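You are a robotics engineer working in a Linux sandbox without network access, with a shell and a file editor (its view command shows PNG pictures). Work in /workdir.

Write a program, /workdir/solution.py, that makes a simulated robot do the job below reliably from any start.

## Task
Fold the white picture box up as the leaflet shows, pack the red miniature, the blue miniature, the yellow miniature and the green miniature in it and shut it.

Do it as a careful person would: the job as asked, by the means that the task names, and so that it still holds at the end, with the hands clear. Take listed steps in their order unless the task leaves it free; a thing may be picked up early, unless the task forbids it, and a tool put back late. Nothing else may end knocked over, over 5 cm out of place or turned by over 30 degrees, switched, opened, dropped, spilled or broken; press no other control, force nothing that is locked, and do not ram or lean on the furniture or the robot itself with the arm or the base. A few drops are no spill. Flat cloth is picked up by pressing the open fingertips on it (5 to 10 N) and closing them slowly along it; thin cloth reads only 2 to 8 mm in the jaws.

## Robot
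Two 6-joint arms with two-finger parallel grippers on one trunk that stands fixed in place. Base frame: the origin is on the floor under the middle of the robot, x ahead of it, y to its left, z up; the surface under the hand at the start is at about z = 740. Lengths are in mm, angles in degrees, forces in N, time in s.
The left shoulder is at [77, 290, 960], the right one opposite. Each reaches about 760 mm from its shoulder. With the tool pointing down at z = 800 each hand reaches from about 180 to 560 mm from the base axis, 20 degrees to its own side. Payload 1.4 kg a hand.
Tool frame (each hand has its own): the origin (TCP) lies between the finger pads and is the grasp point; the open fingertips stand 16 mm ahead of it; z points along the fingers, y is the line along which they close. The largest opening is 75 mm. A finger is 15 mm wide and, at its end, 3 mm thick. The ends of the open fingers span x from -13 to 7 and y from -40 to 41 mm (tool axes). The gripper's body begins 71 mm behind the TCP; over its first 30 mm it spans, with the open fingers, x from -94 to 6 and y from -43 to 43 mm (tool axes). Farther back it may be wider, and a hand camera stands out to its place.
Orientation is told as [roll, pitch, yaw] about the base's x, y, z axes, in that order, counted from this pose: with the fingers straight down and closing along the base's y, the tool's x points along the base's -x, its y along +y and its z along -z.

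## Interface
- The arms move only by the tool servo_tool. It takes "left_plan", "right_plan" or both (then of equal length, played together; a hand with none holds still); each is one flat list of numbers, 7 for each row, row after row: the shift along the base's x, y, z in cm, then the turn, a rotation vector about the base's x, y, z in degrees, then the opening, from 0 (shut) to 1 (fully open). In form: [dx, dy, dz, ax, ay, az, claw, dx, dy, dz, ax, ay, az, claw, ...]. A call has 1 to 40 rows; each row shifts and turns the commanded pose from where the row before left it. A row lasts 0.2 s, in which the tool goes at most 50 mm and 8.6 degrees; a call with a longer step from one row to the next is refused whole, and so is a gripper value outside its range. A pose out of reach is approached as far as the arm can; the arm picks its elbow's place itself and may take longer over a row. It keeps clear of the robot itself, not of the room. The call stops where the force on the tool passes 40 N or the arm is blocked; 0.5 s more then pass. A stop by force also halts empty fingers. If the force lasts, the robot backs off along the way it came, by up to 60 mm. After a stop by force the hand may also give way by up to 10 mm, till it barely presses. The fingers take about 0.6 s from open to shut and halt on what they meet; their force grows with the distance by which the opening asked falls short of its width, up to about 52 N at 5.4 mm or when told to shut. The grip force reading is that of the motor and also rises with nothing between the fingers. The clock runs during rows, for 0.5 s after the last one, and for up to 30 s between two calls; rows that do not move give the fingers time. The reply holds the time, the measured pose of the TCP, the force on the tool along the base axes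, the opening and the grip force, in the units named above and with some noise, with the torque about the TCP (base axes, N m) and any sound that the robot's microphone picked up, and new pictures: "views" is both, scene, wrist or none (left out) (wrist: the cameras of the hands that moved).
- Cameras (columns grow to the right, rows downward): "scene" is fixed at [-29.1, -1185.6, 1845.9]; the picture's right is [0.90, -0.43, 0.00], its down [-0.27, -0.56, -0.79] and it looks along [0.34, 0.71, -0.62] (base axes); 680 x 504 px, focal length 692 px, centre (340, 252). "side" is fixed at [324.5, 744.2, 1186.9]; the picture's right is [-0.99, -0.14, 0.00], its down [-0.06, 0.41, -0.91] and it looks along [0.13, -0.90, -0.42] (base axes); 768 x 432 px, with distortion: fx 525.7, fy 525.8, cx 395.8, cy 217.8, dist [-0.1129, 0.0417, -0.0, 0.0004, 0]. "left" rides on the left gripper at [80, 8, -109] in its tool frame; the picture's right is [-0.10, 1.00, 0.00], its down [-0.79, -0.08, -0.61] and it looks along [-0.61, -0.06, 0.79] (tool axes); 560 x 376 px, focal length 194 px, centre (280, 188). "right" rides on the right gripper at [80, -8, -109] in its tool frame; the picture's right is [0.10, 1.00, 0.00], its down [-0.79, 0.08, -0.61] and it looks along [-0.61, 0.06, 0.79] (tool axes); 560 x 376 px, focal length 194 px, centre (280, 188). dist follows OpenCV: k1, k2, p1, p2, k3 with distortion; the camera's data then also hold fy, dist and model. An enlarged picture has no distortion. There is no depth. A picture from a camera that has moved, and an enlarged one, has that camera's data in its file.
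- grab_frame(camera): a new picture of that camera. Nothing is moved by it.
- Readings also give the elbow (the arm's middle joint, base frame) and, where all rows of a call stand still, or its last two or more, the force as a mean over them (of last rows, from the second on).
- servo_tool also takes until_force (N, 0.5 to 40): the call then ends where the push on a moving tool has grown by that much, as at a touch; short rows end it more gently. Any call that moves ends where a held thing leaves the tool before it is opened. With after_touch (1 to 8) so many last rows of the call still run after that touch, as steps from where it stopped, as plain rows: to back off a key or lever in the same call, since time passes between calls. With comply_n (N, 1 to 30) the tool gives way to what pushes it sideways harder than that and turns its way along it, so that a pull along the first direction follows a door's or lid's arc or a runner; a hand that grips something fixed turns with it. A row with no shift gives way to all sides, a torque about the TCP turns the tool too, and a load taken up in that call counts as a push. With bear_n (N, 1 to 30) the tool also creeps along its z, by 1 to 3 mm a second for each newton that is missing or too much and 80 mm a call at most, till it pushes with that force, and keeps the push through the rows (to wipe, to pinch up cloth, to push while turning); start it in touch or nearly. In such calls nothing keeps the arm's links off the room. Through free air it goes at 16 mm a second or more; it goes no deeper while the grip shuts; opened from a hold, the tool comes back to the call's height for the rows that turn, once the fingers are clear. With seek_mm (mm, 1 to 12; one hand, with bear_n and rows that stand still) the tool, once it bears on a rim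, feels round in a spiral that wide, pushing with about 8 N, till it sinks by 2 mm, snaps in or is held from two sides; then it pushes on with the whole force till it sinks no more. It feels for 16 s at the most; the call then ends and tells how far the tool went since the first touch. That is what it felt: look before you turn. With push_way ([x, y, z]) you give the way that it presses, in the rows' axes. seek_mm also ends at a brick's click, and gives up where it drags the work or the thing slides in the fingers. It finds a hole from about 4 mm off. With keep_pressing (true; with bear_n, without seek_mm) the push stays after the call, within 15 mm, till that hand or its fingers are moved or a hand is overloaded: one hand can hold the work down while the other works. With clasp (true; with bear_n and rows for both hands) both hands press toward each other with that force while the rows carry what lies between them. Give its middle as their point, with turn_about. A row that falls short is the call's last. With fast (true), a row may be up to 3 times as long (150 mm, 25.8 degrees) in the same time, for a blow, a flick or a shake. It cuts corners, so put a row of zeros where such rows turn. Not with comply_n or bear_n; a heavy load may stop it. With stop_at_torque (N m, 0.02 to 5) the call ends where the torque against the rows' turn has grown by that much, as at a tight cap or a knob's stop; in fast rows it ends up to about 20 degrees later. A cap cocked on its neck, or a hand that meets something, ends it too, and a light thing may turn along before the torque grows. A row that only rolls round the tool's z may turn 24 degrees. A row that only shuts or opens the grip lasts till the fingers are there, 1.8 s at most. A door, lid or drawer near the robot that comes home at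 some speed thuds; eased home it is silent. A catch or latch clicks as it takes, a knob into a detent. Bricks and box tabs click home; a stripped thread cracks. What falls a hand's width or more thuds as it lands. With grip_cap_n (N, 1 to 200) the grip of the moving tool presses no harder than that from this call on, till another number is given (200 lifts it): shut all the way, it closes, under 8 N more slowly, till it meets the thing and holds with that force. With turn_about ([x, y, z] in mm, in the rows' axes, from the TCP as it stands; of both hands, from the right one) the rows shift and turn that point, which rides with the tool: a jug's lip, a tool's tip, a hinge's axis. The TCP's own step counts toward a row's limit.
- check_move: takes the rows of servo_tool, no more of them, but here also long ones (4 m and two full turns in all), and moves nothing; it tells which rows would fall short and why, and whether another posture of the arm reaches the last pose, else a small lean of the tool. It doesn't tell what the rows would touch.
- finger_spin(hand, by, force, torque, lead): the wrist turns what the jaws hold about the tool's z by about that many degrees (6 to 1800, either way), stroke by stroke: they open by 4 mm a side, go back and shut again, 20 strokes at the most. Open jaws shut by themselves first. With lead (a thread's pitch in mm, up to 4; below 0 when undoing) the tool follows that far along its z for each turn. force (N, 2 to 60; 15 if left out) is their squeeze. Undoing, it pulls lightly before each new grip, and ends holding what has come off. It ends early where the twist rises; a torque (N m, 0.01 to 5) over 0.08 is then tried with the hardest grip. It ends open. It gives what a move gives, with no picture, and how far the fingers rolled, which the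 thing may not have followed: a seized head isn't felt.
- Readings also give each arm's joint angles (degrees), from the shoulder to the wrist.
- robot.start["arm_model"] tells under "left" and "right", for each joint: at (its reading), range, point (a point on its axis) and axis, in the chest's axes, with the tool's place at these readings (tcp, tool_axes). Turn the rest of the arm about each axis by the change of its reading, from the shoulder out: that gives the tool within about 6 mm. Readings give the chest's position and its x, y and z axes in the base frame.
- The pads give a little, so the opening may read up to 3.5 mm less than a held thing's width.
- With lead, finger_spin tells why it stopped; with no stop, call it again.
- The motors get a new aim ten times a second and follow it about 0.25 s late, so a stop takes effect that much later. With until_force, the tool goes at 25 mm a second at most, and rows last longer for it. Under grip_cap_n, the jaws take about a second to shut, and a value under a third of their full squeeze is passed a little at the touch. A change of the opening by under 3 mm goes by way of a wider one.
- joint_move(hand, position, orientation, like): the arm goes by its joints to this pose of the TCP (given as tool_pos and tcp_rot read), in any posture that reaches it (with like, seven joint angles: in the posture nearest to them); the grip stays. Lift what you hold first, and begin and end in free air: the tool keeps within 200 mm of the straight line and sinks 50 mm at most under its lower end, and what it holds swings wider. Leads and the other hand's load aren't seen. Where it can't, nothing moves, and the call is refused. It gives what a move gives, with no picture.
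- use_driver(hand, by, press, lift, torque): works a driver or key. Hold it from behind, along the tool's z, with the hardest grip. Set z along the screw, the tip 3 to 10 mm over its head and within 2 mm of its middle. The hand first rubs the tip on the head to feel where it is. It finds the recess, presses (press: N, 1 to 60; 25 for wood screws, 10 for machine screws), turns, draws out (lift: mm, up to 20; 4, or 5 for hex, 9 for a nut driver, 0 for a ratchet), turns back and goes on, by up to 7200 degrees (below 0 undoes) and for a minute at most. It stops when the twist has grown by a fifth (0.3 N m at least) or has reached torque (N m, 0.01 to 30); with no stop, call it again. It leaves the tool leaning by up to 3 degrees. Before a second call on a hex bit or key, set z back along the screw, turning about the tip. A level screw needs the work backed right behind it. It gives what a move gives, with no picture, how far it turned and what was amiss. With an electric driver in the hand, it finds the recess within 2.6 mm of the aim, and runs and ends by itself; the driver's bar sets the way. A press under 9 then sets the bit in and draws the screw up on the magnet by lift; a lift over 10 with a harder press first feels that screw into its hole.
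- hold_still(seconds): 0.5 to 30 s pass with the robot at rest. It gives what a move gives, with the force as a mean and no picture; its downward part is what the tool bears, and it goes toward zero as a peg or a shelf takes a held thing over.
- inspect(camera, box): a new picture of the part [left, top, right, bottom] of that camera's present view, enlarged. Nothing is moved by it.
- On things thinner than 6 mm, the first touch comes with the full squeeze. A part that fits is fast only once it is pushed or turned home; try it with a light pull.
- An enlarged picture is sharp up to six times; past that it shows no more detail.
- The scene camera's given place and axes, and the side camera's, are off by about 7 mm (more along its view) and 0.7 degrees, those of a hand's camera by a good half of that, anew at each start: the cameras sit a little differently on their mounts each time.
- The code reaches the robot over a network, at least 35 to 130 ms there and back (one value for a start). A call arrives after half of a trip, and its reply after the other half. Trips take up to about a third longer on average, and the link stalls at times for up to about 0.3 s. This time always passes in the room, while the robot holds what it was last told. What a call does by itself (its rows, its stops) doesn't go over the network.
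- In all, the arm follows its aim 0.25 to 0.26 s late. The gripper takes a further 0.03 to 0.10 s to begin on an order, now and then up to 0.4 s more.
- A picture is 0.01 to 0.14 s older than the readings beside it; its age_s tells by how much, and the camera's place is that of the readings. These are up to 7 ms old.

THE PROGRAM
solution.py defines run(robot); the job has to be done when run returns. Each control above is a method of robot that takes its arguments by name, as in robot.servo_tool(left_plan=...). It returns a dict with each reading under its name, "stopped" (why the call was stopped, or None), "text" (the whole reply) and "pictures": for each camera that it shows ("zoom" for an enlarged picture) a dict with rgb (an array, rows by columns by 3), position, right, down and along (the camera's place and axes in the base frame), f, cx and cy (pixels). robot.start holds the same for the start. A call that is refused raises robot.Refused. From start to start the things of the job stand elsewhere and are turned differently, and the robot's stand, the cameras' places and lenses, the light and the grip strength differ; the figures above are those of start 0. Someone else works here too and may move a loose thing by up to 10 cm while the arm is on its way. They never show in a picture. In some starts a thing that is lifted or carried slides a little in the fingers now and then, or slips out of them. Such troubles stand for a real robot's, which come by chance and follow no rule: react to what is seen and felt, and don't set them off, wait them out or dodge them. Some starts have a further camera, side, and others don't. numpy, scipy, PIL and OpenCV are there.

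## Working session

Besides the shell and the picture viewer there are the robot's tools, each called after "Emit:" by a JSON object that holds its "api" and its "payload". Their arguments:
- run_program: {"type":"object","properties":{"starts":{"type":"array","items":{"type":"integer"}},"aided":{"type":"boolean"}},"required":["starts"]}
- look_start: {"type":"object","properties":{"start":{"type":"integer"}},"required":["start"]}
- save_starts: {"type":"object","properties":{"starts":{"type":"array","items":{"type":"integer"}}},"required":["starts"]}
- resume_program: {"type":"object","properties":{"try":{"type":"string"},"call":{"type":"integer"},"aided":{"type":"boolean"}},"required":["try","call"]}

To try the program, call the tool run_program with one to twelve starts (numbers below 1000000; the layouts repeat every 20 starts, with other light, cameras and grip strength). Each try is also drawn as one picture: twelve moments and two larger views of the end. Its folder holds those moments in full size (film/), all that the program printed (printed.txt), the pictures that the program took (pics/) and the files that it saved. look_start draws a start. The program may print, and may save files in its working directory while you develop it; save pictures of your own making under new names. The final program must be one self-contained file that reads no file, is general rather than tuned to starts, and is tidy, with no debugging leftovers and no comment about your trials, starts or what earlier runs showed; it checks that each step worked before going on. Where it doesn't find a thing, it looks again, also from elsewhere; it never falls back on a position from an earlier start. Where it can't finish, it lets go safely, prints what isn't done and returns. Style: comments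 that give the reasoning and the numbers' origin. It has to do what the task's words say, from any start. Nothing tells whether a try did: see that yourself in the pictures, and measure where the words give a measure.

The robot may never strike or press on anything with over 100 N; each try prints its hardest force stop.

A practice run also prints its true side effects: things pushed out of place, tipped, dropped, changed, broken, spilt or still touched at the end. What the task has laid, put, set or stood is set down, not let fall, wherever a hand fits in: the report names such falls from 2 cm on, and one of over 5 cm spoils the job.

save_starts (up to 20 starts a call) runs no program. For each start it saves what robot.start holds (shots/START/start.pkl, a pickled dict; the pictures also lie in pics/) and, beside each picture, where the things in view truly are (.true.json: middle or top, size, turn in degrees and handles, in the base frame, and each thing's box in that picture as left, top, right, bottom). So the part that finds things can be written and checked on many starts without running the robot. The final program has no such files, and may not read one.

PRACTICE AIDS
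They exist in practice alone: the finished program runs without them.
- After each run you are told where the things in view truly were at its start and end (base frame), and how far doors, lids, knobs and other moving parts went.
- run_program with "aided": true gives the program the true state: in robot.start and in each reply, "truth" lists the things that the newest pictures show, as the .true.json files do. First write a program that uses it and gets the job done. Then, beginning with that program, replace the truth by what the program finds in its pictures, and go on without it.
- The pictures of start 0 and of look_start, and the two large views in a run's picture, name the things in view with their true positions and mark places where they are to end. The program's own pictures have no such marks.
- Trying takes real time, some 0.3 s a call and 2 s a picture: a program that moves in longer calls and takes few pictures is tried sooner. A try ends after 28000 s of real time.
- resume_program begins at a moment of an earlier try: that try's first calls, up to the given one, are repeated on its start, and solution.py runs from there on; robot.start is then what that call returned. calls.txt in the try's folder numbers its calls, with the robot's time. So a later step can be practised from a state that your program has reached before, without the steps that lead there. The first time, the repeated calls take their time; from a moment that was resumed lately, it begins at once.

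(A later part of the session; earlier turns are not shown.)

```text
truly, at the start (base frame, mm): white picture box middle [405.0, 65.0, 741.0], turned -173.0 degrees; red miniature middle [628.0, -98.0, 754.0], turned 94.0 degrees; white picture box inside top [406.0, 64.0, 743.0], turned -173.0 degrees; blue miniature middle [626.0, -16.0, 754.0], turned 89.0 degrees; yellow miniature middle [624.0, 66.0, 754.0], turned 92.0 degrees; green miniature middle [622.0, 148.0, 754.0], turned 88.0 degrees; white picture box inner wall middle [386.0, 226.0, 741.0], turned to 0.0 degrees (shut 90.0, open 0.0); white picture box wall top middle [388.0, 204.0, 741.0], turned to 0.0 degrees (shut 90.0, open 0.0); white picture box front wall middle [391.0, 181.0, 741.0], turned to -0.0 degrees (shut 90.0, open 0.0); white picture box right front ear middle [281.0, 168.0, 741.0], turned to 0.0 degrees (shut 90.0, open 0.0); white picture box right back ear middle [310.0, -63.0, 741.0], turned to 0.0 degrees (shut 90.0, open 0.0); white picture box left front ear middle [501.0, 196.0, 741.0], turned to 0.0 degrees (shut 90.0, open 0.0); white picture box right lid wing middle [332.0, -175.0, 741.0], turned to 0.0 degrees (shut 90.0, open 0.0); white picture box right side middle [295.0, 52.0, 741.0], turned to 0.0 degrees (shut 90.0, open 0.0); white picture box back wall middle [420.0, -50.0, 741.0], turned to -0.0 degrees (shut 90.0, open 0.0); white picture box left side middle [516.0, 79.0, 741.0], turned to 0.0 degrees (shut 90.0, open 0.0)
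truly, at the end (base frame, mm): white picture box middle [365.0, 25.0, 741.0], turned -178.0 degrees; red miniature middle [402.0, -6.0, 751.0], turned 95.0 degrees; white picture box inside top [365.0, 23.0, 743.0], turned -178.0 degrees; blue miniature middle [319.0, -14.0, 751.0], turned 95.0 degrees; yellow miniature middle [400.0, 60.0, 751.0], turned 89.0 degrees; green miniature middle [322.0, 58.0, 751.0], turned 88.0 degrees; white picture box wall top middle [361.0, 118.0, 781.0], turned to 88.5 degrees (shut 90.0, open 0.0); white picture box inner wall middle [362.0, 114.0, 762.0], turned to 90.5 degrees (shut 90.0, open 0.0); white picture box front wall middle [361.0, 122.0, 761.0], turned to 89.2 degrees (shut 90.0, open 0.0); white picture box lid flap middle [362.0, 110.0, 759.0], turned to 84.4 degrees (shut 90.0, open 0.0); white picture box back wall middle [368.0, -73.0, 761.0], turned to 87.0 degrees (shut 90.0, open 0.0); white picture box lid middle [365.0, 18.0, 777.0], turned to 95.0 degrees (shut 90.0, open 0.0); white picture box right front ear middle [294.0, 116.0, 761.0], turned to 89.5 degrees (shut 90.0, open 0.0); white picture box left front ear middle [429.0, 121.0, 761.0], turned to 89.5 degrees (shut 90.0, open 0.0); white picture box right back ear middle [299.0, -71.0, 761.0], turned to 89.6 degrees (shut 90.0, open 0.0); white picture box left back ear middle [437.0, -66.0, 761.0], turned to 89.5 degrees (shut 90.0, open 0.0)
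truly, parts that move: white picture box inner wall turns from 90 (shut) to 0 (open) degrees: 0 at the start, 0 to 110.2 on the way, 90.5 at the end; white picture box wall top turns from 90 (shut) to 0 (open) degrees: 0 at the start, -0.4 to 97.5 on the way, 88.5 at the end; white picture box front wall turns from 90 (shut) to 0 (open) degrees: -0 at the start, -0.4 to 90.7 on the way, 89.2 at the end; white picture box right front ear turns from 90 (shut) to 0 (open) degrees: 0 at the start, -0.2 to 151 on the way, 89.5 at the end; white picture box right back ear turns from 90 (shut) to 0 (open) degrees: 0 at the start, -3.9 to 152 on the way, 89.6 at the end; white picture box left front ear turns from 90 (shut) to 0 (open) degrees: 0 at the start, -23.5 to 147.4 on the way, 89.5 at the end; white picture box right lid wing turns from 90 (shut) to 0 (open) degrees: 0 at the start, 0 to 148.4 on the way, 87.3 at the end; white picture box right side turns from 90 (shut) to 0 (open) degrees: 0 at the start, 0 to 133.1 on the way, 89.4 at the end

start 81: the program ran to its end; ended at 1041 s after 549 calls; force stops 1, the hardest at 40 N; side effects: none; picture: runs/077_start81/film.png
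truly, at the start (base frame, mm): white picture box middle [299.0, 62.0, 741.0], turned -162.0 degrees; red miniature middle [534.0, 132.0, 754.0], turned -86.0 degrees; white picture box inside top [300.0, 61.0, 743.0], turned -162.0 degrees; blue miniature middle [535.0, 50.0, 754.0], turned -91.0 degrees; yellow miniature middle [537.0, -32.0, 754.0], turned -88.0 degrees; green miniature middle [538.0, -114.0, 754.0], turned -92.0 degrees; white picture box left front ear middle [368.0, 208.0, 741.0], turned to 0.0 degrees (shut 90.0, open 0.0); white picture box right lid wing middle [273.0, -188.0, 741.0], turned to 0.0 degrees (shut 90.0, open 0.0); white picture box lid middle [369.0, -154.0, 741.0], turned to 0.0 degrees (shut 90.0, open 0.0); white picture box back wall middle [335.0, -48.0, 741.0], turned to -0.0 degrees (shut 90.0, open 0.0); white picture box right back ear middle [229.0, -82.0, 741.0], turned to 0.0 degrees (shut 90.0, open 0.0); white picture box left side middle [405.0, 97.0, 741.0], turned to 0.0 degrees (shut 90.0, open 0.0); white picture box front wall middle [263.0, 173.0, 741.0], turned to -0.0 degrees (shut 90.0, open 0.0); white picture box wall top middle [256.0, 195.0, 741.0], turned to 0.0 degrees (shut 90.0, open 0.0); white picture box inner wall middle [249.0, 216.0, 741.0], turned to 0.0 degrees (shut 90.0, open 0.0); white picture box left lid wing middle [467.0, -125.0, 741.0], turned to 0.0 degrees (shut 90.0, open 0.0)
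truly, at the end (base frame, mm): white picture box middle [363.0, -5.0, 741.0], turned 180.0 degrees; red miniature middle [407.0, -39.0, 751.0], turned -90.0 degrees; white picture box inside top [363.0, -6.0, 743.0], turned 180.0 degrees; blue miniature middle [324.0, -42.0, 751.0], turned -91.0 degrees; yellow miniature middle [402.0, 23.0, 751.0], turned -88.0 degrees; green miniature middle [326.0, 24.0, 751.0], turned -89.0 degrees; white picture box wall top middle [364.0, 89.0, 781.0], turned to 88.3 degrees (shut 90.0, open 0.0); white picture box inner wall middle [364.0, 85.0, 762.0], turned to 90.7 degrees (shut 90.0, open 0.0); white picture box front wall middle [364.0, 92.0, 761.0], turned to 89.2 degrees (shut 90.0, open 0.0); white picture box lid flap middle [364.0, 80.0, 759.0], turned to 84.4 degrees (shut 90.0, open 0.0); white picture box back wall middle [363.0, -102.0, 761.0], turned to 87.0 degrees (shut 90.0, open 0.0); white picture box right front ear middle [296.0, 89.0, 761.0], turned to 89.5 degrees (shut 90.0, open 0.0); white picture box lid middle [363.0, -12.0, 777.0], turned to 95.1 degrees (shut 90.0, open 0.0); white picture box left front ear middle [431.0, 88.0, 761.0], turned to 89.5 degrees (shut 90.0, open 0.0); white picture box left back ear middle [432.0, -98.0, 761.0], turned to 89.5 degrees (shut 90.0, open 0.0); white picture box right lid wing middle [276.0, -9.0, 762.0], turned to 87.2 degrees (shut 90.0, open 0.0)
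truly, parts that move: white picture box left front ear turns from 90 (shut) to 0 (open) degrees: 0 at the start, -21.7 to 154 on the way, 89.5 at the end; white picture box right lid wing turns from 90 (shut) to 0 (open) degrees: 0 at the start, 0 to 149.2 on the way, 87.2 at the end; white picture box lid turns from 90 (shut) to 0 (open) degrees: 0 at the start, -1.8 to 95.1 on the way, 95.1 at the end; white picture box back wall turns from 90 (shut) to 0 (open) degrees: -0 at the start, -0.5 to 90.6 on the way, 87 at the end; white picture box right back ear turns from 90 (shut) to 0 (open) degrees: 0 at the start, -3.9 to 160.5 on the way, 89.5 at the end; white picture box left side turns from 90 (shut) to 0 (open) degrees: 0 at the start, 0 to 145.2 on the way, 89.5 at the end; white picture box front wall turns from 90 (shut) to 0 (open) degrees: -0 at the start, -1 to 104 on the way, 89.2 at the end; white picture box wall top turns from 90 (shut) to 0 (open) degrees: 0 at the start, -0.3 to 98 on the way, 88.3 at the end

start 82: the program ran to its end; ended at 905 s after 429 calls; force stops 1, the hardest at 40 N; side effects: none; picture: runs/077_start82/film.png
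truly, at the start (base frame, mm): white picture box middle [371.0, 78.0, 741.0], turned -165.0 degrees; red miniature middle [573.0, 170.0, 754.0], turned 97.0 degrees; white picture box inside top [371.0, 76.0, 743.0], turned -165.0 degrees; blue miniature middle [567.0, 252.0, 754.0], turned 92.0 degrees; yellow miniature middle [561.0, 334.0, 754.0], turned 95.0 degrees; green miniature middle [555.0, 415.0, 754.0], turned 91.0 degrees; white picture box right side middle [263.0, 49.0, 741.0], turned to 0.0 degrees (shut 90.0, open 0.0); white picture box right back ear middle [294.0, -63.0, 741.0], turned to 0.0 degrees (shut 90.0, open 0.0); white picture box inner wall middle [328.0, 234.0, 741.0], turned to 0.0 degrees (shut 90.0, open 0.0); white picture box wall top middle [334.0, 212.0, 741.0], turned to 0.0 degrees (shut 90.0, open 0.0); white picture box front wall middle [340.0, 190.0, 741.0], turned to -0.0 degrees (shut 90.0, open 0.0); white picture box back wall middle [401.0, -34.0, 741.0], turned to -0.0 degrees (shut 90.0, open 0.0); white picture box right front ear middle [233.0, 162.0, 741.0], turned to 0.0 degrees (shut 90.0, open 0.0); white picture box left front ear middle [447.0, 220.0, 741.0], turned to 0.0 degrees (shut 90.0, open 0.0); white picture box right lid wing middle [333.0, -171.0, 741.0], turned to 0.0 degrees (shut 90.0, open 0.0); white picture box lid middle [430.0, -142.0, 741.0], turned to 0.0 degrees (shut 90.0, open 0.0)
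truly, at the end (base frame, mm): white picture box middle [375.0, 52.0, 741.0], turned -178.0 degrees; red miniature middle [414.0, 25.0, 751.0], turned 92.0 degrees; white picture box inside top [375.0, 50.0, 743.0], turned -178.0 degrees; blue miniature middle [337.0, 21.0, 751.0], turned 92.0 degrees; yellow miniature middle [408.0, 89.0, 751.0], turned 92.0 degrees; green miniature middle [330.0, 84.0, 751.0], turned 93.0 degrees; white picture box wall top middle [371.0, 145.0, 781.0], turned to 88.9 degrees (shut 90.0, open 0.0); white picture box inner wall middle [371.0, 141.0, 762.0], turned to 90.1 degrees (shut 90.0, open 0.0); white picture box front wall middle [371.0, 149.0, 761.0], turned to 89.2 degrees (shut 90.0, open 0.0); white picture box lid flap middle [371.0, 137.0, 759.0], turned to 84.8 degrees (shut 90.0, open 0.0); white picture box lid middle [375.0, 45.0, 777.0], turned to 94.7 degrees (shut 90.0, open 0.0); white picture box back wall middle [379.0, -46.0, 761.0], turned to 87.4 degrees (shut 90.0, open 0.0); white picture box left front ear middle [438.0, 148.0, 761.0], turned to 89.5 degrees (shut 90.0, open 0.0); white picture box right front ear middle [303.0, 142.0, 761.0], turned to 89.5 degrees (shut 90.0, open 0.0); white picture box right back ear middle [309.0, -44.0, 761.0], turned to 90.0 degrees (shut 90.0, open 0.0); white picture box left back ear middle [448.0, -39.0, 761.0], turned to 90.0 degrees (shut 90.0, open 0.0)
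truly, parts that move: white picture box right side turns from 90 (shut) to 0 (open) degrees: 0 at the start, 0 to 135.7 on the way, 89.4 at the end; white picture box right back ear turns from 90 (shut) to 0 (open) degrees: 0 at the start, -2.8 to 150.3 on the way, 90 at the end; white picture box inner wall turns from 90 (shut) to 0 (open) degrees: 0 at the start, 0 to 110.6 on the way, 90.1 at the end; white picture box wall top turns from 90 (shut) to 0 (open) degrees: 0 at the start, -0.7 to 97.9 on the way, 88.9 at the end; white picture box front wall turns from 90 (shut) to 0 (open) degrees: -0 at the start, -0.2 to 90.8 on the way, 89.2 at the end; white picture box back wall turns from 90 (shut) to 0 (open) degrees: -0 at the start, -1.7 to 90.6 on the way, 87.4 at the end; white picture box right front ear turns from 90 (shut) to 0 (open) degrees: 0 at the start, -2.9 to 151.6 on the way, 89.5 at the end; white picture box left front ear turns from 90 (shut) to 0 (open) degrees: 0 at the start, -26.5 to 146.5 on the way, 89.5 at the end

start 83: the program ran to its end; ended at 1091 s after 621 calls; force stops 0; side effects: none; picture: runs/077_start83/film.png
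truly, at the start (base frame, mm): white picture box middle [338.0, -65.0, 741.0], turned -155.0 degrees; red miniature middle [576.0, -104.0, 754.0], turned 94.0 degrees; white picture box inside top [338.0, -66.0, 743.0], turned -155.0 degrees; blue miniature middle [574.0, -22.0, 754.0], turned 89.0 degrees; yellow miniature middle [572.0, 60.0, 754.0], turned 92.0 degrees; green miniature middle [570.0, 142.0, 754.0], turned 88.0 degrees; white picture box left front ear middle [389.0, 89.0, 741.0], turned to 0.0 degrees (shut 90.0, open 0.0); white picture box inner wall middle [270.0, 82.0, 741.0], turned to 0.0 degrees (shut 90.0, open 0.0); white picture box wall top middle [279.0, 62.0, 741.0], turned to 0.0 degrees (shut 90.0, open 0.0); white picture box front wall middle [289.0, 41.0, 741.0], turned to -0.0 degrees (shut 90.0, open 0.0); white picture box right back ear middle [285.0, -216.0, 741.0], turned to 0.0 degrees (shut 90.0, open 0.0); white picture box right side middle [237.0, -111.0, 741.0], turned to 0.0 degrees (shut 90.0, open 0.0); white picture box back wall middle [386.0, -170.0, 741.0], turned to -0.0 degrees (shut 90.0, open 0.0); white picture box left side middle [438.0, -18.0, 741.0], turned to 0.0 degrees (shut 90.0, open 0.0); white picture box right lid wing middle [342.0, -316.0, 741.0], turned to 0.0 degrees (shut 90.0, open 0.0); white picture box lid middle [433.0, -271.0, 741.0], turned to 0.0 degrees (shut 90.0, open 0.0)
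truly, at the end (base frame, mm): white picture box middle [359.0, 19.0, 741.0], turned 180.0 degrees; red miniature middle [576.0, -104.0, 754.0], turned 94.0 degrees; white picture box inside top [359.0, 17.0, 743.0], turned 180.0 degrees; blue miniature middle [574.0, -22.0, 754.0], turned 89.0 degrees; yellow miniature middle [572.0, 60.0, 754.0], turned 92.0 degrees; green miniature middle [570.0, 142.0, 754.0], turned 88.0 degrees; white picture box front wall middle [360.0, 134.0, 747.0], turned to 17.1 degrees (shut 90.0, open 0.0); white picture box wall top middle [360.0, 154.0, 756.0], turned to 50.2 degrees (shut 90.0, open 0.0); white picture box inner wall middle [360.0, 152.0, 778.0], turned to 31.1 degrees (shut 90.0, open 0.0); white picture box left front ear middle [429.0, 112.0, 763.0], turned to 87.5 degrees (shut 90.0, open 0.0); white picture box right front ear middle [289.0, 113.0, 764.0], turned to 87.7 degrees (shut 90.0, open 0.0); white picture box right back ear middle [286.0, -73.0, 764.0], turned to 92.0 degrees (shut 90.0, open 0.0); white picture box left side middle [452.0, 18.0, 761.0], turned to 84.8 degrees (shut 90.0, open 0.0); white picture box right side middle [265.0, 19.0, 761.0], turned to 81.6 degrees (shut 90.0, open 0.0); white picture box right lid wing middle [255.0, -210.0, 749.0], turned to 0.8 degrees (shut 90.0, open 0.0); white picture box back wall middle [358.0, -98.0, 743.0], turned to 4.4 degrees (shut 90.0, open 0.0)
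truly, parts that move: white picture box left front ear turns from 90 (shut) to 0 (open) degrees: 0 at the start, -22.6 to 148.2 on the way, 87.5 at the end; white picture box inner wall turns from 90 (shut) to 0 (open) degrees: 0 at the start, 0 to 109.9 on the way, 31.1 at the end; white picture box wall top turns from 90 (shut) to 0 (open) degrees: 0 at the start, -0.3 to 98.3 on the way, 50.2 at the end; white picture box front wall turns from 90 (shut) to 0 (open) degrees: -0 at the start, -0.3 to 90.9 on the way, 17.1 at the end; white picture box right back ear turns from 90 (shut) to 0 (open) degrees: 0 at the start, -5.2 to 156.4 on the way, 92 at the end; white picture box right side turns from 90 (shut) to 0 (open) degrees: 0 at the start, 0 to 136.8 on the way, 81.6 at the end; white picture box back wall turns from 90 (shut) to 0 (open) degrees: -0 at the start, -0.3 to 20.9 on the way, 4.4 at the end; white picture box left side turns from 90 (shut) to 0 (open) degrees: 0 at the start, 0 to 145.6 on the way, 84.8 at the end
```

```bash
cd /workdir; ./sum 077; for s in 66 83; do echo "--- $s"; W=170 ./lg $s '== fold_front' | head -32; done
```

```text
66 last ('fold_front', '522') | far_s259 near_115 ears130 | stops 1 OOR 0 ERR 29
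     #364'the inner wall does not roll over'; #430'the inner wall does not roll over'; #501'the inner wall does not roll over'; #565'the inner wall does not roll over'; #631'the inner wall does not roll over'; #695'the inner wall does not roll over'; 'enough'
69 last ('shut', '812') | far_s154 near_116 ears129 front119 raise52 near_49 far_w40 flap34 pack102 | stops 0 OOR 0 ERR 2
72 last ('shut', '875') | far_s197 near_115 ears148 front124 raise48 near_49 far_w40 flap35 pack101 | stops 1 OOR 1 ERR 11
75 last ('shut', '944') | far_s273 near_114 ears130 front124 raise52 near_51 far_w42 flap37 pack103 | stops 2 OOR 0 ERR 5
76 last ('shut', '1016') | far_s216 near_179 ears131 front120 raise52 near_51 far_w40 flap34 pack175 | stops 1 OOR 1 ERR 7
     #448'the box is not to be seen'; #498'a miniature is out of reach'
77 last ('shut', '819') | far_s148 near_116 ears144 front123 raise52 near_49 far_w40 flap34 pack96 | stops 0 OOR 2 ERR 5
78 last ('shut', '927') | far_s268 near_112 ears129 front128 raise52 near_48 far_w39 flap34 pack100 | stops 1 OOR 1 ERR 7
79 last ('shut', '880') | far_s186 near_138 ears132 front136 raise51 near_50 far_w39 flap34 pack97 | stops 0 OOR 1 ERR 19
80 last ('shut', '858') | far_s166 near_117 ears132 front140 raise53 near_53 far_w40 flap35 pack104 | stops 1 OOR 0 ERR 19
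81 last ('shut', '1003') | far_s219 near_114 ears130 front251 raise52 near_50 far_w38 flap34 pack98 | stops 1 OOR 5 ERR 13
     #334'the inner wall does not roll over'
82 last ('shut', '849') | far_s143 near_118 ears134 front141 raise53 near_52 far_w40 flap36 pack113 | stops 2 OOR 1 ERR 16
83 last ('fold_front', '452') | far_s183 near_119 ears132 | stops 0 OOR 0 ERR 37
     #301'the tabs are not in their slots'; #369'the tabs are not in their slots'; #425'the inner wall does not roll over'; #494'the inner wall does not roll over'; #556'the inner wall does not roll over'; #621'the inner wall does not roll over'; 'enough'
--- 66
== fold_front #291 10:59:52 t=522
 side+=92 o2.2 g58 e (-7 3 -2) F (5 -1 10)
v052 #308 r 0.89 (360 1 -1) front=4 
 front=43 top=92 inner=8 ear+=88 ear-=91 side+=84 side-=92 o17.8 g0 e (-1 1 -2) F (-5 3 2)
 front=49 top=105 inner=11 ear+=100 ear-=91 side+=88 side-=92 o17.8 g0 e (-2 -5 -3) F (2 -4 18)
 front=49 top=105 inner=11 ear+=103 ear-=91 side+=89 side-=92 o17.8 g0 e (-2 -5 -3) F (1 -4 19)
 front=23 top=117 inner=7 ear+=89 ear-=92 side+=87 side-=84 o43.3 g0 e (-0 -6 2) F (3 -3 6)
 front=30 top=116 inner=7 ear+=96 ear-=100 side+=88 side-=85 o34.0 g0 e (0 -2 2) F (-2 2 8)
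 front=28 top=117 inner=7 ear+=98 ear-=101 side+=88 side-=85 o30.3 g0 e (-0 2 5) F (-1 1 24)
 front=26 top=118 inner=7 ear+=98 ear-=101 side+=88 side-=85 o27.0 g0 e (-0 3 8) F (1 0 24)
TROUBLE #364 Trouble('the inner wall does not roll over') ['fold_front']
v054 #369 lr 0.82 (372 2 -2) off(-7 5 1) top=94 front=25 ERR inner+20 top-28 front+13
v055 #372 l 0.79 (372 3 -2) ERR inner+11 front+13 top-29
v056 #378 l 0.85 (366 -2 -1) ERR front+13 top-28
v057 #381 l 0.76 (364 -1 -1) ERR inner-11 front+12 top-26
 side+=92 o2.2 g59 e (-6 3 -5) F (4 -2 9)
v059 #390 lr 0.86 (361 6 -1) off(-9 11 1) ERR top-26 front+7
v060 #394 r 0.85 (362 7 -1) ERR top-24 front+15
 front=27 top=94 inner=1 ear+=88 ear-=91 side+=84 side-=92 o17.4 g0 e (1 2 -1) F (4 -3 -0)
 front=21 top=92 inner=1 ear+=88 ear-=91 side+=84 side-=92 o17.4 g0 e (-9 11 -38) F (-1 -1 2)
 front=21 top=92 inner=1 ear+=88 ear-=91 side+=84 side-=81 o17.4 g0 e (-9 12 -38) F (1 -0 2)
 front=10 top=84 inner=0 ear+=88 ear-=91 side+=84 side-=81 o42.5 g0 e (-5 3 -15) F (5 -3 -2)
 front=14 top=88 inner=0 ear+=88 ear-=91 side+=84 side-=81 o34.4 g0 e (-6 4 -15) F (-3 2 1)
 front=1 top=92 inner=1 ear+=88 ear-=91 side+=84 side-=81 o30.7 g0 e (-12 16 -23) F (-1 1 4)
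 front=1 top=98 inner=1 ear+=88 ear-=91 side+=84 side-=81 o26.6 g0 e (-13 14 -22) F (-4 3 3)
TROUBLE #430 Trouble('the inner wall does not roll over') ['fold_front']
v062 #435 lr 0.82 (372 8 -2) top=86 front=15 side-=80 ERR inner+113 top-32 front+29
v063 #438 l 0.73 (371 6 -2) ERR inner+113 front+29 top-32
v064 #444 l 0.82 (362 -0 -0) ERR inner+113 front+28 top-32
v065 #448 l 0.71/0.70/0.71/0.57 (361 -1 -0) ERR inner+114 front+29 top-33
 side+=92 o2.2 g59 e (-6 3 -7) F (6 -2 8)
v067 #457 lr 0.84 (354 9 1) ERR inner+116 top-33 front+26
--- 83
== fold_front #234 10:57:03 t=452
v046 #237 l 0.84 (369 3 -1) ERR side-+5
 side+=92 o2.4 g52 e (-6 3 -4) F (6 -3 8)
v049 #251 r 0.92 (363 7 -1) front=6 
 front=89 top=64 inner=10 ear+=96 ear-=90 side+=84 side-=92 o18.1 g0 e (-0 -1 -4) F (2 -3 3)
 front=89 top=75 inner=16 ear+=98 ear-=90 side+=85 side-=92 o18.1 g0 e (-1 0 -4) F (4 -2 19)
 front=87 top=80 inner=13 ear+=96 ear-=90 side+=86 side-=92 o18.1 g0 e (-1 1 -4) F (3 -2 19)
 front=82 top=81 inner=13 ear+=89 ear-=88 side+=87 side-=86 o42.9 g0 e (-1 -7 -7) F (5 -5 2)
 front=83 top=83 inner=14 ear+=89 ear-=91 side+=87 side-=86 o34.0 g0 e (-1 -5 -6) F (-3 2 4)
 front=90 top=98 inner=24 ear+=92 ear-=93 side+=90 side-=91 o30.8 g1 e (-2 -4 -11) F (-1 0 8)
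 front=90 top=97 inner=35 ear+=91 ear-=92 side+=90 side-=91 o30.2 g3 e (-0 0 0) F (4 -2 2)
 front=90 top=70 inner=110 ear+=90 ear-=90 side+=88 side-=88 o8.9 g28 e (0 -8 3) F (-4 2 12)
v050 #297 l 0.59/0.89 (367 5 -1) off(4 8 2) inner=62 top=55 front=53 ear-=85 side+=87 side-=84 back=6 ERR inner+5 ear-+5
v052 #301 lr 0.89 (369 9 -1) ERR inner+11 top-13 ear-+6
TROUBLE #301 Trouble('the tabs are not in their slots') ['fold_front']
v054 #305 lr 0.88 (369 10 -1) ERR inner+13 top-16 ear-+7
v055 #308 l 0.85 (368 8 -1) ERR inner+8 top-9 ear-+7
 side+=92 o2.4 g52 e (-6 2 -4) F (5 -2 7)
v057 #317 lr 0.89 (363 11 -1) ERR top-8 inner+9 ear-+7
v058 #321 r 0.91 (365 11 -1) ERR inner+9 top-7 ear-+7
 front=52 top=57 inner=63 ear+=88 ear-=91 side+=87 side-=92 o17.8 g0 e (4 -2 3) F (4 -3 -0)
 front=52 top=58 inner=67 ear+=88 ear-=91 side+=90 side-=92 o17.8 g0 e (4 4 -5) F (4 -2 17)
 front=53 top=58 inner=67 ear+=88 ear-=91 side+=91 side-=92 o17.8 g0 e (4 4 -5) F (3 -2 18)
 front=39 top=58 inner=65 ear+=85 ear-=82 side+=87 side-=87 o43.2 g0 e (3 -4 1) F (5 -3 6)
 front=42 top=59 inner=65 ear+=86 ear-=86 side+=87 side-=87 o34.3 g0 e (3 1 1) F (-3 4 7)
 front=22 top=63 inner=68 ear+=82 ear-=82 side+=90 side-=87? o31.3 g2 e (2 20 -4) F (1 3 12)
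 front=21 top=54 inner=58 ear+=82 ear-=82 side+=87 side-=82 o27.0 g0 e (-8 12 -20) F (-3 3 2)
 front=44 top=51 inner=7 ear+=84 ear-=82 side+=85 side-=82 o9.2 g22 e (-3 -1 5) F (-0 3 15)
v059 #365 l 0.58/0.71/0.57/0.61 (363 11 1) off(4 39 2) inner=28 top=49 front=30 ear+=84 ERR inner+45 top+7 front+31 ear++6 ear-+8
v061 #369 lr 0.85 (365 -14 1) off(6 14 2) ERR inner-35 front+28 ear-+5
TROUBLE #369 Trouble('the tabs are not in their slots') ['fold_front']
v063 #373 lr 0.84 (366 -15 1) ERR inner-31 ear-+5 front+27
```

```bash
cd /workdir && ls && wc -l src/*.py
```

```text
dry.py
dryall
geo.py
last
lg
log.txt
mk
mont.py
pics
runs
shots
solution.py
src
src_072
src_074
src_075
src_076
src_077
start0
sum
   315 src/arm.py
   188 src/box.py
   114 src/dev.py
    60 src/dev_old.py
    56 src/e_ear.py
    55 src/e_fold.py
    95 src/e_ratchet.py
   213 src/eye.py
   102 src/find.py
   986 src/job.py
    69 src/lib0.py
    10 src/x.py
  2263 total
```

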